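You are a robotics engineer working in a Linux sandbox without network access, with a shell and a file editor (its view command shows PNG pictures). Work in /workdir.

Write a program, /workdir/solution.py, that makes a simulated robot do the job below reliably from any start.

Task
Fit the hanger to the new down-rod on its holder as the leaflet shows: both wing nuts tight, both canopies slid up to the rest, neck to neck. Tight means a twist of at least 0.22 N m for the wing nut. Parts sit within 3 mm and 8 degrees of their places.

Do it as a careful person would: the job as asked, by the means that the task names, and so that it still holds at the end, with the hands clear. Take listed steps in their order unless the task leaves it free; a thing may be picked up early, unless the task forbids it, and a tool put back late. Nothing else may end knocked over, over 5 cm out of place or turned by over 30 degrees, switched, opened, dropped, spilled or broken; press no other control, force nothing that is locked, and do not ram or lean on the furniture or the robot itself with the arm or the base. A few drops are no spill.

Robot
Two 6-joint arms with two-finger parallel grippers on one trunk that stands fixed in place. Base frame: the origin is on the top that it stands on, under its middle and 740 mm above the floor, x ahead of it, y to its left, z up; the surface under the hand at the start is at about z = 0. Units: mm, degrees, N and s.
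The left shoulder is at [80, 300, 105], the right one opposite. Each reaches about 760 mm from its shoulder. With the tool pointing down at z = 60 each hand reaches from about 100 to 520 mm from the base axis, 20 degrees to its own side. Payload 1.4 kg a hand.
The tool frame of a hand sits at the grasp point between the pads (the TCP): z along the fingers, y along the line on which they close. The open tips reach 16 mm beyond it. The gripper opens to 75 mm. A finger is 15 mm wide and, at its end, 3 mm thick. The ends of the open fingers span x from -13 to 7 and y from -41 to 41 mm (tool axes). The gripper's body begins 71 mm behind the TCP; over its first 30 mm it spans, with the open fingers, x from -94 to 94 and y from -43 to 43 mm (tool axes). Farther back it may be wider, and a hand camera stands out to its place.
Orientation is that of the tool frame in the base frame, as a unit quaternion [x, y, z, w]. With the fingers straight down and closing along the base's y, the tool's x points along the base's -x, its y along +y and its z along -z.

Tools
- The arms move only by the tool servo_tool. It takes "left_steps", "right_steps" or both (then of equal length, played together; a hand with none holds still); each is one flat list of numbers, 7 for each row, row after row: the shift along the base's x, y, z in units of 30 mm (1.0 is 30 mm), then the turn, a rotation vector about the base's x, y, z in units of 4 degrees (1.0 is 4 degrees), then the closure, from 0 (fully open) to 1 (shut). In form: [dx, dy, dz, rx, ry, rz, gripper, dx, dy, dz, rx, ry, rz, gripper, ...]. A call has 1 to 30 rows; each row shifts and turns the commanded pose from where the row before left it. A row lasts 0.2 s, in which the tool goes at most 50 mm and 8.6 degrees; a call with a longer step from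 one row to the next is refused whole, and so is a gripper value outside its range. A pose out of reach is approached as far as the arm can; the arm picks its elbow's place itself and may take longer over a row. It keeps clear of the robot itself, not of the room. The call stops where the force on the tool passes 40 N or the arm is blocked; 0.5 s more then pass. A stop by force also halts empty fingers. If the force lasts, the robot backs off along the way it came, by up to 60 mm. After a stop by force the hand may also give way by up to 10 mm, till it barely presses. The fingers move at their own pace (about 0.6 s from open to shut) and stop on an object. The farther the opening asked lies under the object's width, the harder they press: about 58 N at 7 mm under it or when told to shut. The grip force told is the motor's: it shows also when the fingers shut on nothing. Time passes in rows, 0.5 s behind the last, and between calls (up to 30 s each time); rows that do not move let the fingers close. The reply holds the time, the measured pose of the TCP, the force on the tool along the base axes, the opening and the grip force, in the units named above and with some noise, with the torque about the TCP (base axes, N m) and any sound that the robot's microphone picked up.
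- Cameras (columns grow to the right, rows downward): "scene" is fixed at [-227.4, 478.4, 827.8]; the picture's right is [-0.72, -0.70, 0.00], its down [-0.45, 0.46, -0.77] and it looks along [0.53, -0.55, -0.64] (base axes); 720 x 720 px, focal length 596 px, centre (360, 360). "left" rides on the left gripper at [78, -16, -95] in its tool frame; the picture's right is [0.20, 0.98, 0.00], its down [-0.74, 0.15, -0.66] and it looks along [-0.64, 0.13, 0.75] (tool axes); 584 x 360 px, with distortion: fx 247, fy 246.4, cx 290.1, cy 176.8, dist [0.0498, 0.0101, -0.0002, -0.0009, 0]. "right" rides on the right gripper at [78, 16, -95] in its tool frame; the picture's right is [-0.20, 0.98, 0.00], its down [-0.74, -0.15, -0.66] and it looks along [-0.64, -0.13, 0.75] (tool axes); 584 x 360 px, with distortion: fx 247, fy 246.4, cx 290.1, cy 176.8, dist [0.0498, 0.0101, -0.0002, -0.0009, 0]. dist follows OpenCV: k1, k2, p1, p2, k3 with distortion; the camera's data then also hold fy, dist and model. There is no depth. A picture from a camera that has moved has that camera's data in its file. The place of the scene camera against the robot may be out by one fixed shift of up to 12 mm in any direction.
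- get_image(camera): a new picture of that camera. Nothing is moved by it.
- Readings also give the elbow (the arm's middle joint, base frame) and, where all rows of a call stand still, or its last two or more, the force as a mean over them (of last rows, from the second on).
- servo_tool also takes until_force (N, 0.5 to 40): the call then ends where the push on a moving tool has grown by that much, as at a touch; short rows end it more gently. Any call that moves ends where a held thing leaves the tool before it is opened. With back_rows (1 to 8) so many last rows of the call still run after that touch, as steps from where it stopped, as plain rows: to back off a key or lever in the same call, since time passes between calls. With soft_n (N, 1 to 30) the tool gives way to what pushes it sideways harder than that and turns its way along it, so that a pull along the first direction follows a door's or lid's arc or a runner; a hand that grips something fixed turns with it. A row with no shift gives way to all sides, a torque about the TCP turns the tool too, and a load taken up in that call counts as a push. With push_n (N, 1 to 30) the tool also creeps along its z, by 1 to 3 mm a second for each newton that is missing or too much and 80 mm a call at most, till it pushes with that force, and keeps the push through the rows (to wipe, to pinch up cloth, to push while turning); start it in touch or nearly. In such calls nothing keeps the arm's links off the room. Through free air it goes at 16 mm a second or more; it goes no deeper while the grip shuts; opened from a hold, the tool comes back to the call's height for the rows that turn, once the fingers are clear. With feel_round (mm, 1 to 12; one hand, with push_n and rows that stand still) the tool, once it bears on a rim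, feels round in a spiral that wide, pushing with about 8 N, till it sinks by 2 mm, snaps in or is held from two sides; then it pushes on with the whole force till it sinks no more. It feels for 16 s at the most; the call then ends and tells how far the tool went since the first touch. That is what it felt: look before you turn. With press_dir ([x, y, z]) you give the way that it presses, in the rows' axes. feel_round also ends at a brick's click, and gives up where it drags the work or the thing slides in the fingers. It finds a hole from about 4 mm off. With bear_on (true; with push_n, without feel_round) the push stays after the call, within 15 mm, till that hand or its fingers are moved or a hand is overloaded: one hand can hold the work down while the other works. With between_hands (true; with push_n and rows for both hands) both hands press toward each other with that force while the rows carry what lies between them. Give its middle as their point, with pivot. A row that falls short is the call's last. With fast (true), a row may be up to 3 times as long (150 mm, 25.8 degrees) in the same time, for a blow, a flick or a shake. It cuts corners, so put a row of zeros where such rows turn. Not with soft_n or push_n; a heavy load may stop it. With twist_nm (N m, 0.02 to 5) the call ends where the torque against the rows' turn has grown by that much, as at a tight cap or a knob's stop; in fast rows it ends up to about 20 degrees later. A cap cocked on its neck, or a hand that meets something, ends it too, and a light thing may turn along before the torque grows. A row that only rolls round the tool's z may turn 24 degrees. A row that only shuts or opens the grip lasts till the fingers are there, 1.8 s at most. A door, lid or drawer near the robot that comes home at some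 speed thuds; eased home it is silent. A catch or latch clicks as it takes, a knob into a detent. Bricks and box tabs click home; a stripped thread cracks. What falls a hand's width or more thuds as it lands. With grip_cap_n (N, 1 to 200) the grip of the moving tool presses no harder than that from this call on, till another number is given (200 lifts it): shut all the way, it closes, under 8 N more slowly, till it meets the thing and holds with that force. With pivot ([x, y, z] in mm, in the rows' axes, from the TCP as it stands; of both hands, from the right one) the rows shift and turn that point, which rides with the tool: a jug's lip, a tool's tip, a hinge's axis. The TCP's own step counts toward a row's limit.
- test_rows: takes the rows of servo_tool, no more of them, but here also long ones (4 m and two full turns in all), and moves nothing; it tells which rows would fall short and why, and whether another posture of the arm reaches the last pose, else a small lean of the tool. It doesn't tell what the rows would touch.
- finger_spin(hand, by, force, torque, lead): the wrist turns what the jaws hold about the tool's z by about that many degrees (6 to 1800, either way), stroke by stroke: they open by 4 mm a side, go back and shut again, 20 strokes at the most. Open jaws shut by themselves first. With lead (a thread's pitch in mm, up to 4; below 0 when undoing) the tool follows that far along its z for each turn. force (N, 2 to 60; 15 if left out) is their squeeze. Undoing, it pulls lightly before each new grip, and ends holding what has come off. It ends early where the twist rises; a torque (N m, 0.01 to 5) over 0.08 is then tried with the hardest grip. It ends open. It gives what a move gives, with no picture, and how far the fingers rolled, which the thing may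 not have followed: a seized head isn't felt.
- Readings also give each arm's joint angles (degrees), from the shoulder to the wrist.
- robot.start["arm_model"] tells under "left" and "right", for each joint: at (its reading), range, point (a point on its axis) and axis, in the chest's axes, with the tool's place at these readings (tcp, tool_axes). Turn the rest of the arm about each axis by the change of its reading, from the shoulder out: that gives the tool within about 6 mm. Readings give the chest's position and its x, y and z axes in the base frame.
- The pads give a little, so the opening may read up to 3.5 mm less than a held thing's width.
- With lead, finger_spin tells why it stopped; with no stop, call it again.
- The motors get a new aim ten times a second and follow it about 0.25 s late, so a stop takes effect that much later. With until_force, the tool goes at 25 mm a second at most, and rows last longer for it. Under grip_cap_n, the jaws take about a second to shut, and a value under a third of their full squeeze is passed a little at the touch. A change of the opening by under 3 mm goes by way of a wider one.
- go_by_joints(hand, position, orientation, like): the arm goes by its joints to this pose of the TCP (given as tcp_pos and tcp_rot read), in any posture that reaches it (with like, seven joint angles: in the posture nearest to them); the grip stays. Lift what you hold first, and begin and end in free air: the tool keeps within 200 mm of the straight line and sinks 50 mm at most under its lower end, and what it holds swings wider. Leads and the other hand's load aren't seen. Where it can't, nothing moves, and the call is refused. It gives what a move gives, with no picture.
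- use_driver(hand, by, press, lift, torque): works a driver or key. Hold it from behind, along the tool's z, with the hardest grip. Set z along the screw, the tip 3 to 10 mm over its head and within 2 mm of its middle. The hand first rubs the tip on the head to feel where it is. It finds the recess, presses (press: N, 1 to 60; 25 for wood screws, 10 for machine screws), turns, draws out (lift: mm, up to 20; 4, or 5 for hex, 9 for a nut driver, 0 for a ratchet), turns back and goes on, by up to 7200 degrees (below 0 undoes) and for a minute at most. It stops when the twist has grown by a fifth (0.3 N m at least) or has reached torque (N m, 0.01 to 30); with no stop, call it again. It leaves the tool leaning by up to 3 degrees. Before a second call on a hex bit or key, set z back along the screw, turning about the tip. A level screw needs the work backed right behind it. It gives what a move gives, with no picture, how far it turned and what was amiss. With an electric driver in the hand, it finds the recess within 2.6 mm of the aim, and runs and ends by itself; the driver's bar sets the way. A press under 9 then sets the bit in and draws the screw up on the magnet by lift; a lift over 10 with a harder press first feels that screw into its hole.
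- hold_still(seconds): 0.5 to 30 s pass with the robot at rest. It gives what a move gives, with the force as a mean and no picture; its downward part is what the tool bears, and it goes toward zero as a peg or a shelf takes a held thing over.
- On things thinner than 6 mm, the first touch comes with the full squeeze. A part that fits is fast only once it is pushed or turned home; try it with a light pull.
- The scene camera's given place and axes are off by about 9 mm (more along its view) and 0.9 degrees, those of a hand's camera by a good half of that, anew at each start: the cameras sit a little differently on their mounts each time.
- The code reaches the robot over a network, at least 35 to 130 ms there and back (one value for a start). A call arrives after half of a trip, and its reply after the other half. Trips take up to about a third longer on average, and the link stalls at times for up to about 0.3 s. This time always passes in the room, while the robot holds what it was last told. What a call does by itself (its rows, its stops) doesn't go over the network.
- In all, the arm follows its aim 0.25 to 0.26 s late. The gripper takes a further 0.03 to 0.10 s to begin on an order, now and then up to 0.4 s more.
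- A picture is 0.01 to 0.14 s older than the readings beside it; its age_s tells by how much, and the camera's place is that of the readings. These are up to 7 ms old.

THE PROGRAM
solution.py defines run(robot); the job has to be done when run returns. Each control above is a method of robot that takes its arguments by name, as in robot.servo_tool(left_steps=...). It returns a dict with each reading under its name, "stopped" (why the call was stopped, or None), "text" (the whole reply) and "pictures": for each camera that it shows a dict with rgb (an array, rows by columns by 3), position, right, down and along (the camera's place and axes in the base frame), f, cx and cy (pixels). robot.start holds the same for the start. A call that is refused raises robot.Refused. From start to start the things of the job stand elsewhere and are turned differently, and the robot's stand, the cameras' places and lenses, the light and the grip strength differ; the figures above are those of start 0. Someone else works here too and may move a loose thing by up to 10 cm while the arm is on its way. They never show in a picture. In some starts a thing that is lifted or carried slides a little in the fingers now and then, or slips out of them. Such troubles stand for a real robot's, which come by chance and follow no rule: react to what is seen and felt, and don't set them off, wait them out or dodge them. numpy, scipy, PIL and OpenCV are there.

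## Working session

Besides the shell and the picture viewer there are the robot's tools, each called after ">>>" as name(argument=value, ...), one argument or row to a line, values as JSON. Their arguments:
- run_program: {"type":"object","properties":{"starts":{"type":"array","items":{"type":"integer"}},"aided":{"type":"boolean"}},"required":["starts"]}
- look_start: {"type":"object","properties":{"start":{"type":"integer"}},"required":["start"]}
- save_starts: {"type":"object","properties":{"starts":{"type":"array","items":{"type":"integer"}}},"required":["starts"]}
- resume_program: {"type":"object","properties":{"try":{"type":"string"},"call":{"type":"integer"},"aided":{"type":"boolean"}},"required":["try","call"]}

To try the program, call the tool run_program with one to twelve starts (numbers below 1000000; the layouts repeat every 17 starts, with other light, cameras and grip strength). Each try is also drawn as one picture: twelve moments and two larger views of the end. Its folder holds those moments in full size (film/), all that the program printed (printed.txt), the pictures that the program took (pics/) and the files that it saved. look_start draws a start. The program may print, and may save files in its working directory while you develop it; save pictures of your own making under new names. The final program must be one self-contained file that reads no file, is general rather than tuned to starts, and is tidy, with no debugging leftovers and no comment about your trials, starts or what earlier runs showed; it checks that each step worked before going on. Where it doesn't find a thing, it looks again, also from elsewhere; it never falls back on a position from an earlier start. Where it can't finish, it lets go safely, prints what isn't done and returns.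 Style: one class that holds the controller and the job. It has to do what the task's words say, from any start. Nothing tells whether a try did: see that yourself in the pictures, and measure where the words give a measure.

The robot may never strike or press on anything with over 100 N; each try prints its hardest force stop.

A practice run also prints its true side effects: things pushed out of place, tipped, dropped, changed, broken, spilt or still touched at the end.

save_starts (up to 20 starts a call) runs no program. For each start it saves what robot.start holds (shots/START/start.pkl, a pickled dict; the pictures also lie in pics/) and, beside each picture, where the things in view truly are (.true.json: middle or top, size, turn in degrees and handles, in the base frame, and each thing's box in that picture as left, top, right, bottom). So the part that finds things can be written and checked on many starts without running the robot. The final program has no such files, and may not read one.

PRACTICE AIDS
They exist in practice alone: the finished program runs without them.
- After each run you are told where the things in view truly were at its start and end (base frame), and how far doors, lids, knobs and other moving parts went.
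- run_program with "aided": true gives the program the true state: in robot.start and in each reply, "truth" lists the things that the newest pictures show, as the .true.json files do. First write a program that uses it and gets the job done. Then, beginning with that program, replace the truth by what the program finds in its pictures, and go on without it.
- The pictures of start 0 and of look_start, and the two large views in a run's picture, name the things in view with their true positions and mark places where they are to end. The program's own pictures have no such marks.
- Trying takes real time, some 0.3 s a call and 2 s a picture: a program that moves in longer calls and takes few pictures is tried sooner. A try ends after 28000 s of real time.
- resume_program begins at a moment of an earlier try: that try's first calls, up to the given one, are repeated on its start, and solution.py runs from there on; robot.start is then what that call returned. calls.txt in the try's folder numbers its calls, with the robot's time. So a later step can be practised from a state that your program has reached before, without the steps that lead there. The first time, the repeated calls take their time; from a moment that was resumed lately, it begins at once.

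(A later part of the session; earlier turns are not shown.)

```bash
cd /workdir && cat src/e_job.py | sed -n 520,1010p
```

```text
                    plan = self.plan(arm, thing, grasps[hand], target, solids[hand])
                    if plan and (best is None or plan.cost + 1.5 * rank < best.cost):
                        best, plan.cost = plan, plan.cost + 1.5 * rank
        return best

    def free_spots(self, thing):
        """Places on the mat with room around them, the roomiest and handiest first."""
        spots = lattice(np.arange(-300, -40, 20), np.arange(-620, 380, 20), [20])
        solids = np.r_[self.obstacles(self.arms["left"], [thing], planning=True), WORKROOM]
        room = distances(solids, spots * [1, 1, 0.2]).min(0) - min(thing.kind.radius, 60)
        reach = np.min([np.abs(np.linalg.norm(spots - self.root(arm)[:3, 3], axis=1) - 370)
                        for arm in self.arms.values()], 0)
        merit = np.minimum(room, 60) - reach / 5 - np.linalg.norm(spots - thing.frame[:3, 3], axis=1) / 20
        chosen = []
        for spot in spots[np.argsort(-merit)][:(room > 12).sum()]:
            if room[(spots == spot).all(1)][0] > 12 and all(np.linalg.norm(spot - other) > 70 for other in chosen):
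                chosen.append(spot)
        return np.array(chosen) * [1, 1, 0]

    def staging_plan(self, thing, grasps, targets, solids, limit):
        """A plan to lay the thing down where it can be taken anew for the targets, at a cost under the limit."""
        kind, best, found = thing.kind, None, 0
        rest = kind.rests[kind is CANOPY]
        for spot in self.free_spots(thing)[:6]:
            for yaw in range(0, 1 if kind.turns > 2 and kind is not CANOPY else 360, 30):
                frame = pose(spot, turn(Z, yaw)) @ rest
                if distances(solids["left"], apply(frame, kind.corners[::5])).min() < 8:
                    continue
                anew = {hand: self.holds_for(arm, thing, frame, solids[hand]) for hand, arm in self.arms.items()}
                second = self.best_plan(thing, anew, targets, solids)
                if second and second.cost < limit:
                    first = self.best_plan(thing, grasps, [on_mat([frame])], solids)
                    if first and max(first.cost, second.cost) < limit:
                        found += 1
                        first.cost += second.cost
                        best = first if best is None or first.cost < best.cost else best
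            if found > 2 or best and best.cost < 6:
                break
        return best

    def rescue_plan(self, thing, grasps, solids):
        """A plan to bring the thing to a roomy spot, turned towards lying flat as far as the hand can."""
        kind, axes, best = thing.kind, thing.frame[:3, :3], None
        up = np.sign(axes[2, 2]) * Z if kind.flips else Z
        righting = turn_of(turn_onto(axes[:, 2], up)) * all(kind is not other for other in (CANOPY, ROD, BOLT))
        spots = self.free_spots(thing)[:3]
        for left in np.arange(0, np.linalg.norm(righting) + 5, 10) if len(spots) else ():
            leaning = turn(righting, 1 - left / max(np.linalg.norm(righting), 1)) @ axes
            rest = pose((0, 0, 1.5 - (kind.corners @ leaning[2]).min()), leaning)
            frames = [pose(spot, turn(Z, yaw)) @ rest for spot in spots for yaw in range(0, 360, 20)]
            plan = self.best_plan(thing, grasps, [on_mat(frames, False)], solids)
            if plan and (best is None or plan.cost + left / 5 < best.cost):
                best, plan.cost, plan.awkward = plan, plan.cost + left / 5, True
        return best

    def shove_plan(self, thing, solids):
        """A plan to push the thing a short way over the mat, to where it lies flat and can be grasped."""
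        kind, plans, downhill = thing.kind, [], thing.frame[:3, 2] * thing.frame[2, 2]
        for way in ring(circle(1, 12), 0) @ turn(Z, heading(thing.frame[:3, 0])).T:
            shifts = np.linspace(0, SHOVE + 5, 6)[:, None] * way
            if not slides_freely(apply(thing.frame, kind.surface), shifts, solids["left"]):
                continue
            goal = nearest_rest(kind, shifted(thing.frame, SHOVE * way))
            cost = min(np.min(self.holds_for(arm, thing, goal, solids[hand]).costs, initial=np.inf)
                       for hand, arm in self.arms.items()) - 4 * way @ downhill
            for opening in np.array([0.7, 0.4, 0.2]) * min(kind.radius, 46) if np.isfinite(cost) else ():
                tools = shoving_poses(kind, thing.frame, way, opening)
                stages = [(all_shifted(tools, along * way), 4) for along in (0, SHOVE / 2, SHOVE)]
                stages += [(all_shifted(tools, along * way + 35 * Z), 15) for along in (0, SHOVE)]
                for hand, arm in self.arms.items() if len(tools) else ():
                    costs = self.pose_costs(arm, stages, opening, solids[hand])
                    costs += 6 * (1 + tools[:, 2, 2]) - opening / 30
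                    plans.append(Record(arm=arm, thing=thing, target=None, cost=cost + costs.min(), opening=opening,
                                        way=way, hold=inverse(thing.frame) @ tools[costs.argmin()]))
        return cheapest(plan for plan in plans if np.isfinite(plan.cost))

    def options(self, things):
        for thing in things:
            solids = {hand: self.obstacles(arm, [thing], planning=True) for hand, arm in self.arms.items()}
            grasps = {hand: self.holds_for(arm, thing, thing.frame, solids[hand]) for hand, arm in self.arms.items()}
            yield thing, grasps, solids

    def choose(self, things, targets, straight=True):
        """Which of the things to take and how: straight to a target if that is easy, else to a better place."""
        options = list(self.options(things))
        plans = [self.best_plan(thing, grasps, targets, solids) for thing, grasps, solids in options if straight]
        direct = cheapest(plans)
        if direct and (direct.cost < direct.thing.kind.fuss or direct.thing.staged):
            return direct
        options.sort(key=lambda option: min(np.min(own.costs, initial=99) for own in option[1].values()))
        for thing, grasps, solids in options:
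            if any(len(own.holds) for own in grasps.values()):
                staging = self.staging_plan(thing, grasps, targets, solids, direct.cost - 1 if direct else np.inf)
                if staging:
                    return staging
        return direct or next(filter(None, self.last_resorts(options)), None)

    def last_resorts(self, options):
        """Plans for things that no plain grasp reaches, from the surest on."""
        for wider, spare in ((0, 4), (10, 4), (0, -1), (10, -1)):
            for thing, _, solids in options:
                grasps = {hand: self.awkward_holds_for(arm, thing, solids[hand], wider, spare)
                          for hand, arm in self.arms.items()}
                yield any(len(own.holds) for own in grasps.values()) and self.rescue_plan(thing, grasps, solids)
                if wider and spare > 0:
                    yield self.shove_plan(thing, solids)

    def is_in_the_way(self, thing, kind):
        """Whether a loose part must be moved before one of this kind is fitted: for room, or to stay within reach."""
        place = thing.frame[None, :3, 3]
        if is_on_holder(thing):
            return thing.kind is not kind
        if thing.kind is CANOPY and (kind is ROD or kind is CANOPY and not self.fitted[-2]):
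            return distances(ROD_ROOM, place).min() < 42
        rod = moved(ROD.solids, STEPS[4].targets[0].frames[0])
        return kind is ROD and thing.kind is not ROD and distances(rod, place).min() < 90 and not any(
            (self.holds_for(arm, thing, thing.frame, np.r_[self.obstacles(arm, [thing], True), rod]).costs < 6).any()
            for arm in self.arms.values())

    # ---- looking over the bench ----

    def find_stand(self):
        """Where the robot stands at the bench, roughly, from the scene camera."""
        picture = self.robot.get_image(camera="scene")["pictures"]["scene"]
        found = find_bench(Record(rgb=picture["rgb"], lens=lens_of(picture), camera=camera_of(picture), hidden=None,
                                  fields={}))
        stand = inverse(found.frame)
        self.errors[:3] = *stand[:2, 3], heading(stand[:3, 0])
        return found.share

    def sights(self, arm, view, cameras, spots):
        """How well cameras with this view's lens and fingers would see each spot, from 0 to 1."""
        local = (spots - cameras[:, None, :3, 3]) @ cameras[:, :3, :3]
        pixels, ranges = to_pixels(view.lens, local), np.linalg.norm(local, axis=2)
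        seen = (local[..., 2] > 20) & in_frame(view.lens, pixels, 15)
        seen &= sample(cv2.dilate(view.hidden, np.ones((21, 21))), pixels, cv2.INTER_NEAREST) == 0
        solids = np.r_[BENCH_SOLIDS, moved(ROBOT_SOLIDS, self.stand())]
        some = seen.any(0)
        seen[:, some] &= ~screened(solids[solids[:, 2] > 19], cameras[:, :3, 3], spots[some])
        steep = (cameras[:, 2:3, 3] - spots[:, 2]) / ranges
        return seen * np.clip((420 - ranges) / 100, 0, 1) * np.clip((steep - 0.4) / 0.2, 0, 1)

    def best_lookout(self, arm, view, spots, needs, unlike=()):
        """The tool pose that shows most of what is still needed of the spots, and how much that is."""
        batches = list(self.lookouts(arm, spots[needs > 0], 200, 310, unlike, steep=40))
        if not batches:
            return None, 0
        tools = np.concatenate(batches)[:250]
        gains = np.minimum(self.sights(arm, view, tools @ arm.mount, spots[needs > 0]), needs[needs > 0]).sum(1)
        merits = gains / (4 + self.effort(arm, joints_for(self.root(arm), tools)))
        for direction in unlike:
            merits *= np.clip(np.linalg.norm((tools @ arm.mount)[:, :3, 2] - direction, axis=1) / 0.6, 0.05, 1)
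        return tools[merits.argmax()], gains[merits.argmax()]

    def look_from(self, arm, tool):
        """Go to a tool pose and look; the view also tells what is known to stand in it, apart from the wood."""
        self.travel(arm, tool)
        view = self.look(arm)
        links = [arm_solids(link_frames(self.root(own), self.posture(own))) for own in (arm, self.other(arm))]
        solids = np.concatenate([ROOM_SOLIDS, moved(ROBOT_SOLIDS, self.stand()), links[0][:2], links[1]])
        fitted = [placed(thing.kind.mesh, thing.frame) for thing in self.fitted if thing]
        view.screens = joined(solid_mesh(solids), *fitted)
        view.screens.materials[:] = OTHER
        return view

    def try_look(self, arm, tool):
        """The view from a tool pose in a list, which is empty where the arm does not get there."""
        try:
            return [self.look_from(arm, tool)]
        except Trouble:
            self.say("no look", __import__("sys").exc_info()[1])  #dev
            self.setbacks += 1
            if self.setbacks > 30:
                raise
            return []

    def anchor(self, arm):
        """Learn the arm's errors from views of the wooden fixtures from several sides."""
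        edges = BENCH_MESH.edges[BENCH_MESH.edges[..., 2].min(1) > 1]
        lengths = np.linalg.norm(edges[:, 1] - edges[:, 0], axis=1)
        edges = edges[self.chance.choice(len(edges), 300, p=lengths / lengths.sum())]
        marks = edges[:, 0] + self.chance.uniform(size=(300, 1)) * (edges[:, 1] - edges[:, 0]) + Z
        self.set_jaws(arm, 0)
        view, views, tried = self.picture(arm), [], []
        for _ in range(10):
            tool, _ = self.best_lookout(arm, view, marks, np.ones(len(marks)), tried)
            for view in [] if tool is None else self.try_look(arm, tool):
                tried.append(view.camera[:3, 2])
                views += [view] * view.anchored
            if len(views) == 3:
                return views
        raise Trouble("the holder is not seen")

    def survey(self, spots, views=(), times=2.0):
        """Take pictures till each spot has been seen so many times, as far as the arms can."""
        views, needs = list(views), np.full(len(spots), times)
        for view in views:
            needs -= self.sights(view.arm, view, view.camera[None], spots)[0]
        reaches = {hand: np.linalg.norm(spots - self.root(arm)[:3, 3], axis=1) for hand, arm in self.arms.items()}
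        for arm in self.arms.values():
            own = (reaches[arm.name] < 700) & (reaches[arm.name] <= reaches[self.other(arm).name])
            view = None
            while (own * needs).max() > 0.3 and len(views) < 40:
                if view is None:
                    self.park(self.other(arm))
                    self.set_jaws(arm, 0)
                    view = self.picture(arm)
                tool, gain = self.best_lookout(arm, view, spots, own * needs)
                if gain < min(7, len(spots) / 20):
                    break
                for view in self.try_look(arm, tool):
                    views.append(view)
                    needs -= self.sights(arm, view, view.camera[None], spots)[0]
        return views

    def views_of(self, point, near=140, far=260, slant=0):
        """One picture of a point after another, each from a new side, by the nearer arm as long as it can."""
        sides = []
        for arm in sorted(self.arms.values(), key=lambda arm: np.linalg.norm(self.root(arm)[:3, 3] - point)):
            self.park(self.other(arm))
            for _ in range(4):
                tools = next(self.lookouts(arm, point, near, far, sides, slant=slant), None)
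                if tools is None:
                    break
                arm.closure = 1.0
                sides.append(unit(point - (tools[0] @ arm.mount)[:3, 3]))
                yield from self.try_look(arm, tools[0])

    def close_views(self, point):
        return list(islice(self.views_of(point), 2))

    def lacking(self, kind):
        return sum(step.kind is kind for step in STEPS) - sum(thing.kind is kind for thing in self.things)

    def add_part(self, stock, kind, found, views):
        """Enter a part that was found, unless a known one lies there or it has been sought there in vain before."""
        place = found.frame[:3, 3]
        taken = any(distances(moved(thing.kind.solids, thing.frame), place[None]).min() < 3 * (thing.kind is kind) - 1
                    or thing.kind is kind and np.linalg.norm(thing.frame[:3, 3] - place) < 8 for thing in self.things)
        if taken or sum(missed is kind and np.linalg.norm(at - place) < 8 for missed, at in self.misses) > 1:
            return
        if kind is BOLT:
            found.frame = find_flats(views_on(views, kind, found.frame, self.scenery()), found.frame, self.scenery(), 1)
        spread = spread_of(2, 2, 2, 4, 4, 4) if found.leaning else spread_of(2, 2, 0.6, 0.6, 0.6, 4)
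        spread[3:] *= min(1, 30 / kind.radius)
        if kind is ROD:
            spread = widened(spread, seen_from(found.frame, spread_of(0, 0, 0, 4, 0, 0)))
        self.things.append(thing_of(kind, found.frame, spread))
        cross_out(stock, self.things[-1])
        self.say("found", kind.name, found.frame[:3, 3], found.share, found.leaning)  #dev

    def take_stock(self, views, spots):
        """Add the lacking parts that the views show among the spots; doubtful ones are looked at more closely."""
        stock = colour_map(views, spots)
        for thing in self.things:
            cross_out(stock, thing)
        for kind in filter(self.lacking, KINDS):
            doubtful = []
            for view in views:
                view.fields.clear()
            for proposal in islice(proposals(stock, kind), self.lacking(kind) + 4):
                found = identify(views, kind, proposal, self.scenery())
                if found and found.share > 0.56 and not found.leaning and kind is not ROD:
                    self.add_part(stock, kind, found, views)
                elif found and found.share > 0.25:
                    doubtful.append((found.share * proposal.score, proposal, found))
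                if self.lacking(kind) <= sum(found.share > 0.5 for *_, found in doubtful):
                    break
            for _, proposal, found in sorted(doubtful, key=lambda entry: -entry[0]):
                place = found.frame[:3, 3]
                if self.lacking(kind) and all(np.linalg.norm(place - thing.frame[:3, 3]) > 10 for thing in self.things):
                    self.say("doubtful", kind.name, place, found.share, proposal.score, found.leaning)  #dev
                    if kind is ROD:
                        holes = apply(found.frame, ROD_HOLE * np.array([-X, X]))
                        close = [view for hole in holes for view in self.close_views(hole)]
                        found = close and find_holes(close, found.frame, self.scenery())
                    else:
                        close = self.close_views(place)
                        found = identify(close, kind, proposal, self.scenery())
                        if found and found.share < 0.68 * kind.contrast:
                            other = any_way_up(close, kind, place, self.scenery())
                            self.say("any way up", found.share, other.share, found.support, other.support)  #dev
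                            found = other if other.share > max(found.share + 0.1, 0.55) else found
                    if found and found.share > 0.4:
                        self.add_part(stock, kind, found, close)

    def find_parts(self, views=()):
        """Search till all parts are known: first around where one was lost, last also where one was missed."""
        solids = np.r_[BENCH_SOLIDS[BENCH_SOLIDS[:, 2] > 25], moved(ROBOT_SOLIDS, self.stand()), UNDER_SHELF]
        spots = SPOTS[distances(solids, SPOTS).min(0) > 8]
        apart = 0 * spots[:, 0] if self.last_seen is None else np.linalg.norm((spots - self.last_seen)[:, :2], axis=1)
        for radius in (2000, 2000) if self.last_seen is None else (125, 260, 2000):
            self.searching = any(map(self.lacking, KINDS))
            if self.searching:
                seen, views = self.survey(spots[apart < radius], views), ()
                self.take_stock(seen, spots[apart < radius])
        if self.misses and any(map(self.lacking, KINDS)):
            self.misses = []
            self.take_stock(seen, spots)
        self.searching, self.last_seen = False, None

    def lose(self, thing):
        """Forget where a part is."""
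        self.watch(None)
        self.things = [other for other in self.things if other is not thing]
        self.fitted = [None if other is thing else other for other in self.fitted]
        self.last_seen, self.searching = thing.frame[:3, 3], True

    # ---- seeing parts closely ----

    def watch(self, thing):
        """Carry this thing's pose along with the arms' errors from now on."""
        self.watched = thing
        self.doubt[WATCHED, :] = self.doubt[:, WATCHED] = 0
        if thing:
            self.doubt[WATCHED, WATCHED] = thing.spread @ thing.spread.T

    def refine(self, arm, thing, view, leeways=(0.0, 2.5), least=0.33):
        """Improve a resting thing's pose from the arm's newest view; False where it is not seen there."""
        if thing is not self.watched:
            self.watch(thing)
        slopes = -self.camera_slopes(arm, thing.frame[:3, 3])
        slopes[:, WATCHED] = np.eye(6)
        around, before, best = self.scenery([thing]), thing.frame, None
        for leeway in leeways:
            doubt = self.doubt.copy()
            doubt[WATCHED, WATCHED] += spread_of(leeway, leeway, 0.3 * leeway, leeway, leeway, 3 * leeway) ** 2
            spread = root_of(slopes @ doubt @ slopes.T + VIEW_NOISE ** 2)
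            found = locate([view], thing.kind, thing.frame, spread, around)
            self.last = found  #dev
            if found.support > 6 and found.share > (best[0].share + 0.15 if best else least * thing.kind.contrast):
                best = found, slopes, spread, doubt
            if found.share > 0.62 * thing.kind.contrast:
                break
        if best:
            self.absorb(*best)
            thing.frame = unspun(thing.kind, thing.frame, before)
            view.camera = self.tool(arm) @ arm.mount
        return best is not None

    def look_at(self, arm, thing):
        """Look at a part that the hand is closing in on; it is missing where it should show and does not."""
        view = self.look(arm)
        if not self.refine(arm, thing, view):
            line = outline(view, thing.kind.mesh, thing.frame, self.scenery([thing]), spacing=2)
            if line and len(line.points) > 15:
                self.misses.append((thing.kind, thing.frame[:3, 3]))
                raise Missing(thing)
        return view

    def refine_grip(self, arm, view):
        """Measure how the load lies in the fingers, which it may have slid between; False where it is not seen."""
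        load, kind = arm.load, arm.load.thing.kind
        fingers = finger_mesh(arm.width)
        around = joined(fingers, box(-900, 900, -900, 900, 300, 301, OTHER))
        close = Record(rgb=view.rgb, lens=view.lens, camera=arm.mount, hidden=None, fields={})
        band = np.zeros(view.rgb.shape[:2], np.uint8)
        band[int(project(close, [[-5, -40, -60], [-5, 40, -60]])[:, 1].min()) - 12:] = 1
        for pixel in outline(close, fingers, np.eye(4), placed(kind.mesh, load.grip), spacing=1).pixels:
            cv2.circle(band, tuple(pixel.round().astype(int).tolist()), 1, 1, -1)
        close.hidden = band
        found = locate([close], kind, load.taken, about_pinch(load.taken, load.doubt), around)
        moved_on = not np.array_equal(load.doubt, GRIP_DOUBT)
        self.fits = [found]  #dev
        for scale in (1, 2.5):
            if found.share < 0.85 * load.share / scale ** 0.5:
                doubt = widened(load.doubt, scale * SLIDE, WOBBLE * (kind is CANOPY))
                slid = locate([close], kind, load.taken, about_pinch(load.taken, doubt), around)
                self.fits.append(slid)  #dev
                if (slid.support > 1.1 * found.support + 4 and slid.share > max(found.share + 0.1, 0.6 * load.share)
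                        and is_pinched(kind, slid.frame, load.width)):
                    found, moved_on = slid, True
        if found.share < 0.25 * kind.contrast:
            return False
        load.grip, load.spread = unspun(kind, found.frame, load.grip), found.spread
        if moved_on and found.share > 0.6 * load.share:
            load.taken, load.doubt = load.grip, GRIP_DOUBT
        load.share = max(found.share, 0.9 * load.share)
        self.carry_along(arm, self.tool(arm))
        return True

    @staticmethod
    def may_hold(arm, width):
        """Whether the opening allows for a thing of this width; the pads give, so a thin one does not show."""
        return width < 4 or max(width - 7, 0.8) < arm.width < width + 3

    def check_load(self, arm):
        """Look at the load and measure how it lies in the fingers."""
        view = self.look(arm)
        if not (self.may_hold(arm, arm.load.width) and self.refine_grip(arm, view)):
            raise Trouble(f"the {arm.load.thing.kind.name} has slipped")
        return view

    def measure_carriers(self, arm, view, way):
        """Find how the bolts stand in their pockets or, for what goes along it, how the rod lies."""
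        for thing, play in [(self.rod, ROD_PLAY)] if way is Y else [(bolt, BOLT_PLAY) for bolt in self.bolts if bolt]:
            thing.spread = widened(thing.spread * 0.5, play)
            self.watch(thing)
            self.refine(arm, thing, view, leeways=(0.0,), least=0.4)
        self.watch(None)

    def check_bolts(self, arm):
        """Look from higher up whether the bolts, which nothing holds yet, still stand in their pockets."""
        tool = self.tool(arm)
        self.hover(arm, shifted(tool, 20 * Z))
        view = self.check_load(arm)
        for bolt in filter(None, self.bolts):
            found = locate([view], BOLT, bolt.frame, widened(BOLT_PLAY, 2 * VIEW_NOISE), self.scenery([bolt]))
            if found.total > 15 and found.share < 0.25:
                raise Missing(bolt)
        self.hover(arm, tool)

    def washer_is_on(self, goal):
        """A washer hardly shows on the strap from above, so look for its rim from the side."""
        for view in islice(self.views_of(goal[:3, 3], 130, 200, slant=52), 3):
            contrast = rim_contrast(view, goal[:3, 3], WASHER.radius)
            self.say("washer rim", contrast, angle_between(goal[:3, 3] - view.camera[:3, 3], -Z))  #dev
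            if contrast > 0.07:
                return True
        return False

    # ---- picking up and putting down ----

    def grasp(self, plan):
        """Close in on the plan's part by sight and take hold of it; False where it does not lie as planned."""
        arm, thing, kind, opening = plan.arm, plan.thing, plan.thing.kind, plan.opening
        self.park(self.other(arm))
        arm.closure = 1 - opening / OPEN
        self.travel(arm, backed(thing.frame @ plan.hold, 40, plan.lead))
        for distance in (min(kind.radius / 3 + 7, 18), 0):
            view = self.look_at(arm, thing)
            if kind is BOLT:
                thing.frame = find_flats([view], thing.frame, self.scenery([thing]))
            tool = thing.frame @ plan.hold
            if not self.can_reach(arm, tool, opening, thing, 3 + thing.replans):
                thing.replans += 1
                return False
            if distance:
                self.hover(arm, backed(tool, distance, plan.lead))
        self.glide(arm, backed(tool, 3, plan.lead))
        self.glide(arm, shifted(tool, -1.3 * Z * (kind is STRAP or kind is WASHER)), speed=2.5, still=1)
        self.shut(arm, min(kind.force, 20) if plan.awkward else kind.force)
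        if not self.may_hold(arm, plan.width if not plan.awkward else 0) or arm.width > opening - 2:
            raise Missing(thing)
        grip = inverse(self.tool(arm)) @ thing.frame
        grip[1, 3] = inverse(plan.hold)[1, 3]
        self.watch(None)
        wobble = 2 if plan.awkward else kind is CANOPY
        arm.load = Record(thing=thing, grip=grip, taken=grip, spread=GRIP_DOUBT, share=0.9 * kind.contrast,
                          doubt=np.hypot(GRIP_DOUBT, wobble * WOBBLE), width=arm.width)
        arm.trimming = 0.35
        return True

    def lift_clear(self, arm, least):
        """Raise the load by this much, and above the bolts' ends if it is around or beside them."""
        corners = apply(self.tool(arm) @ arm.load.grip, arm.load.thing.kind.corners)
        near = np.linalg.norm(corners[:, None, :2] - [[0, 0], [0, -PITCH]], axis=2).min() < 15
        self.back_off(arm, max(least, near * (BOLT_TOP + 15 - corners[:, 2].min())) * Z, speed=6)

    def pick_up(self, plan):
        """Grasp the plan's part and lift it clear; False where a new plan is needed."""
        arm = plan.arm
        self.say("PLAN", plan.thing.kind.name, arm.name, plan.cost, plan.target.entry, plan.awkward, plan.width, plan.lead, plan.goal[:3, 3], plan.target.sweep)  #dev
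        if not self.grasp(plan):
            return False
        if plan.awkward:
            self.hover(arm, backed(self.tool(arm), 40, plan.lead), speed=4)
            self.refine_grip(arm, self.look(arm))
        else:
            self.lift_clear(arm, 25)
            self.check_load(arm)
        return True

    def let_go(self, arm, frame, spread, opening):
        """Open the fingers on a load that rests at this frame, draw back and look whether it does."""
        thing = arm.load.thing
        self.set_jaws(arm, opening)
        thing.frame, thing.spread, arm.load = frame, spread, None
        self.back_off(arm, -40 * self.tool(arm)[:3, 2])
        view = self.look(arm)
        if not self.refine(arm, thing, view):
            raise Missing(thing)
        return view

    def put_down(self, plan):
        arm, thing, goal = plan.arm, plan.thing, plan.goal
        self.travel(arm, shifted(goal, 18 * Z) @ (plan.hold if plan.awkward else inverse(arm.load.grip)))
        self.refine_grip(arm, self.look(arm))
        tool = shifted(goal, -0.7 * Z) @ inverse(arm.load.grip)
        if plan.awkward:
            tool = goal @ plan.hold
```

```bash
cd /workdir && cat src/e_job.py | sed -n 1010,1495p
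```

```text
            tool = goal @ plan.hold
            goal = tool @ arm.load.grip
        balls = gripper_balls(arm.name, plan.width + thing.kind.slack)
        tool = shifted(tool, Z * max(0, -1 - (apply(tool, balls[:, :3])[:, 2] - balls[:, 3]).min()))
        self.glide(arm, tool, speed=3, still=2)
        thing.staged = False
        self.let_go(arm, nearest_rest(thing.kind, goal), spread_of(2, 2, 0.3, 2, 2, 5), arm.width + thing.kind.slack)

    def lay_aside(self, arm):
        """Put the load down wherever there is room for it, lying flat if the hand can."""
        thing, rests = arm.load.thing, arm.load.thing.kind.rests
        self.lift_clear(arm, 5)
        grasp = Record(holds=inverse(arm.load.grip)[None], widths=np.array([arm.width]), openings=np.zeros(1),
                       leads=Z[None], costs=np.zeros(1))
        solids, spots = self.obstacles(arm), self.free_spots(thing)

        def resting(rests, count, lift):
            frames = [pose(spot + lift * Z, turn(Z, yaw)) @ rest
                      for rest in rests for spot in spots[:count] for yaw in range(0, 360, 30)]
            return frames and self.plan(arm, thing, grasp, on_mat(frames), solids)

        def plans():
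            yield from (resting([rests[thing.kind is CANOPY]], 4, lift) for lift in (0, 3, 7))
            yield self.rescue_plan(thing, {arm.name: grasp, self.other(arm).name: Record(holds=[])}, {arm.name: solids})
            yield from (resting(rests, 8, lift) for lift in (0, 7, 15, 30))

        plan = next(filter(None, plans()), None)
        if plan is None:
            raise Trouble(f"there is no room to put the {thing.kind.name} down")
        self.say("PLAN aside", thing.kind.name, plan.cost, plan.awkward, plan.goal[:3, 3], plan.goal[:3, 2])  #dev
        self.put_down(plan)

    def shove(self, plan):
        arm, thing = plan.arm, plan.thing
        self.say("PLAN shove", thing.kind.name, arm.name, plan.cost, plan.way)  #dev
        self.park(self.other(arm))
        arm.closure = 1 - plan.opening / OPEN
        self.travel(arm, shifted(thing.frame @ plan.hold, 35 * Z))
        height = (thing.frame @ plan.hold)[2, 3]
        for above in (12, 0):
            self.look_at(arm, thing)
            tool = thing.frame @ plan.hold
            tool[2, 3] = height
            self.hover(arm, shifted(tool, above * Z), speed=4)
        for shift in (SHOVE * plan.way, (SHOVE - 6) * plan.way, (SHOVE - 6) * plan.way + 40 * Z):
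            self.glide(arm, shifted(tool, shift), speed=3 + shift[2] / 8, still=1)
        thing.frame = shifted(thing.frame, SHOVE * plan.way)
        self.lose(thing)

    def move(self, plan):
        """Carry out a plan that only takes a part to a better place."""
        if plan.target is None:
            self.shove(plan)
        elif self.pick_up(plan):
            if plan.awkward and np.linalg.norm(turn_of(plan.arm.load.grip @ plan.hold)) > 12:
                self.lay_aside(plan.arm)
            else:
                self.put_down(plan)
                plan.thing.staged = not plan.awkward

    def free_hand(self, arm):
        """Bring the hand into free air and empty it."""
        if arm.load:
            self.set_jaws(arm, 0)
            view = self.look(arm)
            thin = arm.load.width < 4
            if self.refine_grip(arm, view) and (thin or arm.width > 0.8) or not thin and arm.width > 1.5:
                arm.load.width = arm.width
                return self.lay_aside(arm)
            self.lose(arm.load.thing)
            arm.load = None
        if clearance(self.root(arm), self.posture(arm), self.balls(arm), self.obstacles(arm))[0] < 12:
            if arm.width > 1:
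                self.set_jaws(arm, max(arm.width + 4 * (arm.closure == 1), OPEN * (1 - arm.closure)))
            self.back_off(arm, -30 * self.tool(arm)[:3, 2], speed=6)

    # ---- fitting parts ----

    def lined_up(self, goal, target, depth):
        """The goal, moved sideways to where the bolts or the rod are at that depth past their ends."""
        if target.way is Y:
            along = self.rod.frame[:3, 0] * np.sign(self.rod.frame[1, 0])
            post = self.rod.frame[:3, 3] + (max(depth, 0) - 150.2) * along
            return shifted(turned(goal, turn_onto(Y, along), target.marks[0]), (post - target.marks[0]) * [1, 0, 1])
        if not target.bolts:
            return goal
        posts = np.array([apply(self.bolts[k].frame, (21 - max(depth, 0)) * Z) for k in target.bolts])
        offsets = (posts - target.marks) * [1, 1, 0]
        yaw = np.degrees((offsets[-1, 0] - offsets[0, 0]) / PITCH)
        return shifted(turned(goal, turn(Z, yaw)), offsets.mean(0))

    def tool_for(self, plan, depth):
        """The tool pose to aim at so as to hold the load at this depth on its place."""
        place, target = self.lined_up(plan.goal, plan.target, depth), plan.target
        shift = (depth - target.entry) * target.way + plan.aside + plan.drift
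        return shifted(place, shift) @ inverse(plan.arm.load.grip)

    def shortfalls(self, plan, depth):
        """The shifts that would take the part's bores home, on the line that they should have at this depth."""
        marks = apply(inverse(plan.goal), plan.target.marks)
        return apply(self.lined_up(plan.goal, plan.target, depth), marks) - apply(plan.thing.frame, marks)

    def progress(self, plan, depth):
        """How far the part's bores have at least gone onto their places, and how far they are off them sideways."""
        way, shifts = plan.target.way, self.shortfalls(plan, depth)
        return plan.target.entry - (shifts @ way).max(), np.linalg.norm(np.cross(shifts, way), axis=1).max()

    def is_seated(self, plan):
        depth, off = self.progress(plan, plan.target.entry)
        self.say("seated?", plan.target.entry - depth, off, angle_between(plan.thing.frame[:3, 2], plan.goal[:3, 2]))  #dev
        lean = angle_between(plan.thing.frame[:3, 2], plan.goal[:3, 2])
        return depth > plan.target.entry - 2.6 and off < 3.2 and lean < 8

    def can_seat(self, plan):
        """Whether the hand can bring the load home as it now lies in the fingers, well clear of the leaflet."""
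        arm, tool = plan.arm, self.tool_for(plan, plan.target.entry)
        balls = gripper_balls(arm.name, arm.width)
        return (gaps_to(ROOM_SOLIDS, carried(tool[None], balls), balls[:, 3])[0] > 0
                and self.can_reach(arm, tool, arm.width + 3, plan.thing, 6))

    def peck(self, plan, attempt, view):
        """Aim the next try a little differently."""
        way, (along, across, twist) = plan.target.way, PECKS[attempt % len(PECKS)]
        sight = unit(np.cross(way, np.cross(plan.target.marks.mean(0) - view.camera[:3, 3], way)))
        plan.aside = along * sight + across * np.cross(way, sight)
        if plan.thing.kind is BOLT:
            before = plan.goal
            plan.goal = turned(before, turn(Z, twist - plan.twist))
            if self.can_seat(plan):
                plan.twist = twist
            else:
                plan.goal = before

    def engage(self, plan, pushes, enough, centred, first=0):
        """Start the load onto its place by light tries, till a picture shows it deep enough and centred.

        Where a try strayed from its aim, the next one allows for that. Enough is the depth asked of the first try
        and of the later ones.
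        """
        arm, thing, target = plan.arm, plan.thing, plan.target
        self.travel(arm, self.tool_for(plan, -target.approach))
        for attempt in range(first, first + len(PECKS)):
            view = self.check_load(arm)
            self.measure_carriers(arm, view, target.way)
            if not self.can_seat(plan):
                raise Trouble(f"the {thing.kind.name} lies badly in the fingers")
            self.peck(plan, attempt, view)
            self.hover(arm, self.tool_for(plan, -4.5))
            self.check_load(arm)
            misses = []
            for push in pushes:
                self.glide(arm, self.tool_for(plan, push), speed=2.0, still=2)
                misses.append((self.shortfalls(plan, push).mean(0) + plan.aside) * (target.way == 0))
                depth, off = self.progress(plan, push)
                self.say("push", push, "depth", depth, "off", off, misses[-1])  #dev
                if depth < push - 1.9 and push < pushes[-1]:
                    break
            else:
                self.check_load(arm)
                depth, off = self.progress(plan, push)
                self.say("try", attempt, "depth", depth, "off", off)  #dev
                if depth > np.interp(attempt, (0, 3), enough) and off < centred:
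                    return attempt
            plan.drift = (plan.drift + 0.8 * (misses[0] - misses[0].clip(-0.8, 0.8))).clip(-4, 4)
            self.hover(arm, shifted(self.tool(arm), -(13 + max(depth, 0)) * target.way), speed=4)
            if attempt % 5 == 4 and not self.fitted[2] and any(self.bolts):
                self.check_bolts(arm)
        raise Trouble(f"the {thing.kind.name} does not go onto its place")

    def slide_home(self, plan, depth):
        """Carry the load on from this depth in stages, easing back and trying anew where it sticks; then let go."""
        arm, thing, target, way, jams = plan.arm, plan.thing, plan.target, plan.target.way, 0
        end = target.entry + 1
        while depth < end:
            depth = min(depth + (8 if way is Y else 5), end)
            self.glide(arm, self.tool_for(plan, depth), speed=2.5, still=1)
            reached, off = self.progress(plan, depth)
            self.say("down", depth, reached, off)  #dev
            if reached < min(depth, target.entry) - 2.8 or off > 3.5 + 2 * (way is Y):
                if reached > target.entry - 5 and way is not Y:
                    break
                jams += 1
                if jams > len(PECKS):
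                    raise Trouble(f"the {thing.kind.name} jams")
                depth, plan.aside = min(reached, depth) - 2.5, np.zeros(3)
                self.glide(arm, self.tool_for(plan, depth), still=3)
                self.peck(plan, jams - 1, self.check_load(arm))
                plan.aside *= 0.7
        self.refine_grip(arm, self.look(arm))
        self.say("home", target.entry, *self.progress(plan, depth))  #dev
        home = self.lined_up(plan.goal, target, target.entry)
        if way is Y:
            return self.hang_canopy(arm, shifted(home, -Z))
        return self.let_go(arm, home, spread_of(0.6, 0.6, 0.4, 1, 1, 1.5), arm.width + thing.kind.slack)

    def hang_canopy(self, arm, frame):
        """Stop pressing, so that nothing springs back, and let go of a canopy that is on the rod at this frame."""
        self.glide(arm, self.tool(arm), still=2)
        arm.load.thing.hanging = True
        return self.let_go(arm, frame, spread_of(1, 1.5, 0.6, 4, 1, 2), arm.width + CANOPY.slack)

    def push_canopy(self, thing, target):
        """Take a canopy that hangs on the rod anew and slide it home; for the last bit it is left as it hangs."""
        left = way_left(thing, target)
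        start, plans = shifted(target.frames[0], -left * Y), []
        for arm in self.arms.values():
            solids = self.obstacles(arm, [thing], planning=True)
            way = target_of(target.frames, way=Y, approach=left / 2, care=0, any_way_round=False)
            plans.append(self.plan(arm, thing, self.holds_for(arm, thing, start, solids), way, solids))
        plan = cheapest(plans)
        if plan is None:
            raise Trouble("the canopy cannot be reached on the rod")
        plan.target, thing.frame = target, unspun(CANOPY, thing.frame, start)
        self.say("PLAN push", plan.arm.name, plan.cost, plan.width, left)  #dev
        if not self.grasp(plan):
            return
        arm, home = plan.arm, shifted(thing.frame, way_left(thing, target) * Y)
        thing.pushes += 1
        if left > 10:
            self.slide_home(plan, target.entry - left)
        else:
            self.glide(arm, shifted(self.tool(arm), (left + 1 + min(thing.pushes, 3)) * Y), speed=2, still=2)
            self.hang_canopy(arm, home)

    # ---- the wing nuts ----

    def stroke(self, arm, axis, start, angle, **options):
        """Turn the hand clockwise about the upright axis, from the tool pose start, following the thread."""
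        angles = np.linspace(0, angle, int(abs(angle) / 7.8) + 2)[1:]
        tools = [shifted(turned(start, turn(Z, -part), axis), -LEAD * part / 360 * Z) for part in angles]
        return self.follow(arm, joints_for(self.root(arm), np.array(tools)), **options)

    def start_nut(self, plan):
        """Set the nut on its bolt's end and give it a first turn under a light push; undo that if it sits askew."""
        arm, nut, sweep, attempt = plan.arm, plan.thing, plan.target.sweep, -1
        for _ in range(4):
            attempt = self.engage(plan, (3,), (1.3, 0.4), 1.8, attempt + 1)
            plan.axis = apply(self.bolts[plan.target.bolts[0]].frame, 21 * Z)
            start, plan.hold = self.tool_for(plan, 3), inverse(arm.load.grip)
            self.stroke(arm, plan.axis, start, sweep, still=2, twist_nm=0.3)
            self.check_load(arm)
            offset, yaw = apply(nut.frame, -8.7 * Z) - plan.axis, heading(nut.frame[:3, 0])
            self.say("started", offset)  #dev
            if offset[2] < -0.8 and np.linalg.norm(offset[:2]) < 2.4:
                plan.last_yaw, plan.frictions = heading(plan.goal[:3, 0]) - sweep, [0.1]
                arm.load, nut.plan = None, plan
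                nut.frame = pose((*plan.axis[:2], min(nut.frame[2, 3], BOLT_TOP + 7.5)), turn(Z, yaw))
                return
            self.stroke(arm, plan.axis, self.tool(arm), -wrap(heading(plan.goal[:3, 0]) - yaw) - 2)
            self.hover(arm, shifted(self.tool(arm), 15 * Z), speed=4)
        raise Trouble("the wing nut does not take its thread")

    def nut_grip(self, plan, angle):
        """The tool pose at the nut's present height, that far before the end of the hand's stroke."""
        return pose((*plan.axis[:2], plan.thing.frame[2, 3]), turn(Z, plan.last_yaw + angle)) @ plan.hold

    def stroke_left(self, plan):
        """How many degrees the hand may still turn the nut before it must take a new grip."""
        return wrap(heading((self.tool(plan.arm) @ inverse(plan.hold))[:3, 0]) - plan.last_yaw - 60) + 60

    def bear_down(self, plan):
        """Use up the stroke in small steps, or stop once two in a row find the nut tight; the twist of the last two."""
        arm, lead, twists = plan.arm, 3.5, [0.0, 0.0]
        while self.stroke_left(plan) > 4 and min(twists[-2:]) < TIGHT and len(twists) < 45:
            before = self.stroke_left(plan)
            self.stroke(arm, plan.axis, self.nut_grip(plan, before), min(lead, before + 4), still=2)
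            twists.append(self.reply[arm.name + "_torque"][2] - np.median(plan.frictions))
            gained = before - self.stroke_left(plan)
            self.say("twist", self.stroke_left(plan), twists[-1], arm.width, lead)  #dev
            lead = np.clip(lead + np.clip(0.5 * (3.5 - gained), -2, 1.2) * (twists[-1] < TIGHT), 2, 12)
        return min(twists[-2:])

    def tighten(self, plan, snug=False):
        """Turn the nut by quarter turns, held in turn by its hub and its wings' ends, till the twist is reached."""
        arm, nut, least, unseen = plan.arm, plan.thing, min(plan.target.sweep - 90, 45), 0

        def room():
            return least + (heading(nut.frame[:3, 0]) - plan.last_yaw - least) % 90

        while plan.strokes < MOST_STROKES:
            plan.strokes += 1
            self.set_jaws(arm, 50)
            now = self.stroke_left(plan)
            if self.stroke(arm, plan.axis, self.nut_grip(plan, now), now - room() - 2, still=2):
                self.trim(arm)
            nut.spread = spread_of(0.4, 0.4, 0.4, 1, 1, 8)
            self.watch(nut)
            unseen = 0 if self.refine(arm, nut, self.look(arm), leeways=(0.0, 1.0), least=0.4) else unseen + 1
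            angle, height = room(), nut.frame[2, 3]
            self.say("nut", plan.strokes, unseen, nut.frame[:3, 3], angle)  #dev
            if abs(angle - self.stroke_left(plan)) > 4:
                self.glide(arm, self.nut_grip(plan, angle))
            self.shut(arm, NUT.force)
            if arm.width < 10 and unseen:
                raise Missing(nut)
            push = (height > NUT_HEIGHT + 6.5) * min(0.8 + plan.strokes / 5, 3)
            start = shifted(self.nut_grip(plan, angle), -push * Z)
            if not snug and self.stroke(arm, plan.axis, start, angle, twist_nm=0.22):
                plan.frictions.append(self.reply[arm.name + "_torque"][2])
            twist = self.bear_down(plan)
            angle -= self.stroke_left(plan)
            nut.frame = shifted(turned(nut.frame, turn(Z, -angle)), -LEAD * angle / 360 * Z)
            snug = twist > 0.13
            if twist > TIGHT:
                self.set_jaws(arm, 50)
                self.watch(None)
                self.hover(arm, shifted(self.tool(arm), 35 * Z), speed=8)
                if height > NUT_HEIGHT + 2.5:
                    raise Trouble("the wing nut binds on its thread")
                return
        raise Trouble("the wing nut does not come tight")

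    def retighten(self, nut):
        plan, arm = nut.plan, nut.plan.arm
        self.park(self.other(arm))
        arm.closure = 1 - 50 / OPEN
        self.travel(arm, shifted(self.nut_grip(plan, 60), 35 * Z))
        self.look(arm)
        self.glide(arm, self.nut_grip(plan, 60))
        self.tighten(plan, snug=nut.frame[2, 3] < NUT_HEIGHT + 1)

    # ---- the job ----

    def fit_part(self, plan, number):
        """Bring the held part to its place; the part, where it is then seen to be home."""
        arm, thing, kind = plan.arm, plan.thing, plan.thing.kind
        if kind is NUT:
            self.start_nut(plan)
            self.tighten(plan)
            return thing
        try:
            self.engage(plan, (2.5, 5.5), (2.7, 2.7) if kind is BOLT else (3.3, 3.0), 3.2)
            view = self.slide_home(plan, 5.5)
        except Trouble:
            if arm.load and kind is CANOPY:
                self.glide(arm, self.tool_for(plan, -plan.target.approach), speed=4)
            raise
        if kind is CANOPY or not self.is_seated(plan):
            return None
        self.fitted[number] = thing
        self.measure_carriers(arm, view, -Z)
        if kind is WASHER and not self.washer_is_on(plan.goal):
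            raise Missing(thing)
        return thing

    def advance(self, number):
        """Do the next thing that this step of the leaflet needs; the part, once it is fitted."""
        kind, targets = STEPS[number].kind, STEPS[number].targets
        loose = [thing for thing in self.things if not self.is_fitted(thing)]
        own = [thing for thing in loose if thing.kind is kind]
        for thing in own:
            if thing.plan:
                self.retighten(thing)
                return thing
            if thing.hanging:
                return thing if is_home(thing, targets[0]) else self.push_canopy(thing, targets[0])
        in_the_way = next((thing for thing in loose if self.is_in_the_way(thing, kind)), None)
        if in_the_way:
            later = next(step.targets for step in STEPS if step.kind is in_the_way.kind)
            plan = self.choose([in_the_way], later, straight=False)
        else:
            plan = self.choose(list(filter(is_on_holder, own)) or own, targets)
        if plan is None:
            raise Trouble(f"no way was found to take the {(in_the_way.kind if in_the_way else kind).name}")
        if plan.target is None or not plan.target.entry:
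            return self.move(plan)
        return self.fit_part(plan, number) if self.pick_up(plan) else None

    def look_over_holder(self, number):
        """After a part was lost at the holder: see whether it fell into place, and whether the bolts still stand."""
        step = STEPS[number]
        goal = step.targets[0].frames[0]
        if step.kind is WASHER:
            if self.lacking(WASHER) and self.washer_is_on(goal):
                self.things.append(thing_of(WASHER, goal, BOLT_PLAY))
                self.fitted[number] = self.things[-1]
            return
        views = self.close_views(goal[:3, 3])
        for bolt in filter(None, self.bolts) if not self.fitted[2] else ():
            found = locate(views, BOLT, bolt.frame, widened(BOLT_PLAY, 2 * VIEW_NOISE), self.scenery([bolt]), 1)
            if found.total > 15 and found.share < 0.25:
                self.lose(bolt)
        if self.lacking(step.kind) and views and all(self.fitted[:number]):
            frames, spread = [goal], spread_of(0.8, 0.8, 0.6, 0.5, 0.5, 1)
            if step.kind is BOLT:
                frames = [find_flats(views, goal, self.scenery(), 1)]
            if step.kind is CANOPY:
                frames = [shifted(goal, -left * Y - Z) for left in np.arange(0, goal[1, 3] - ROD_END + 20, 16)]
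                spread = spread_of(1, 6, 1, 4, 1, 3)
            found = max((locate(views, step.kind, frame, spread, self.scenery(), 1) for frame in frames),
                        key=lambda found: found.share)
            self.say("landed?", found.share, found.total, found.frame[:3, 3])  #dev
            if found.share > 0.5 * step.kind.contrast ** 0.5 and step.kind is not NUT:
                self.things.append(thing_of(step.kind, found.frame, widened(found.spread, 3 * VIEW_NOISE)))
                self.things[-1].hanging = step.kind is CANOPY
                self.fitted[number] = None if step.kind is CANOPY else self.things[-1]

    def inspect(self):
        """Look over the finished work from a distance; a canopy that is not home counts as still to do."""
        for view in islice(self.views_of(np.array([0, -170, 70.0]), 270, 330), 1):
            for number in (-2, -1):
                canopy = self.fitted[number]
                canopy.spread = widened(canopy.spread, spread_of(0, 1.5, 0, 0, 0, 0))
                if self.refine(view.arm, canopy, view) and not is_home(canopy, STEPS[number].targets[0], 3):
                    self.fitted[number] = None

    def work(self):
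        """Take the leaflet's steps in their order, setting right whatever goes wrong on the way."""
        tries = np.zeros(len(STEPS), int)
        while not all(self.fitted):
            number = [thing is None for thing in self.fitted].index(True)
            tries[number] += 1
            if tries[number] > 14:
                raise Trouble(f"{STEPS[number].name} could not be fitted")
            try:
                self.checkpoint(STEPS[number].name)  #dev
                for arm in self.arms.values():
                    if arm.load or self.upset:
                        self.free_hand(arm)
                self.upset = False
                if self.last_seen is not None and distances(OVER_WORK, self.last_seen[None])[0, 0] < 0:
                    self.look_over_holder(number)
                    if self.fitted[number] or not all(self.fitted[:number]):
                        self.find_parts()
                        continue
                self.find_parts()
                thing = self.advance(number)
                if thing and thing.kind is NUT and number == 10:
                    self.retighten(self.fitted[9])
                self.fitted[number] = thing
                if all(self.fitted):
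                    self.inspect()
            except Trouble as trouble:
                self.say("TROUBLE", type(trouble).__name__, trouble.args[0].kind.name if isinstance(trouble, Missing) else trouble)  #dev
                self.troubles += 1  #dev
                if self.troubles > self.patience: raise  #dev
                self.upset = True
                if isinstance(trouble, Missing):
                    self.lose(trouble.args[0])

    def get_ready(self):
        """Learn where the robot, its cameras and the parts are."""
        share = self.find_stand()
        self.calibrate()
        if share < 0.55:
            for arm in self.arms.values():
                self.park(arm)
            self.find_stand()
        views = []
        for arm in list(self.arms.values())[::-1]:
            self.park(self.other(arm))
            views += self.anchor(arm)
        self.find_parts(views)

    def finish(self):
        """Empty the hands, take them clear of the work and tell what is left undone."""
        for arm in self.arms.values():
            with suppress(Trouble):
                self.free_hand(arm)
            with suppress(Trouble):
                if arm.load:
                    self.set_jaws(arm, arm.width + 10)
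                    arm.load = None
                    self.free_hand(arm)
            with suppress(Trouble):
                if not all(self.fitted):
                    self.park(arm)
        undone = [step.name for step, thing in zip(STEPS, self.fitted) if thing is None]
        print("Not fitted: " + ", ".join(undone) if undone else "The hanger and both canopies are fitted.")

    def do_job(self):
        try:
            self.get_ready()
            self.work()
        except Trouble as trouble:
            print("Stopped:", trouble)
        finally:
            self.finish()


def run(robot):
    HangerFitter(robot).do_job()
```

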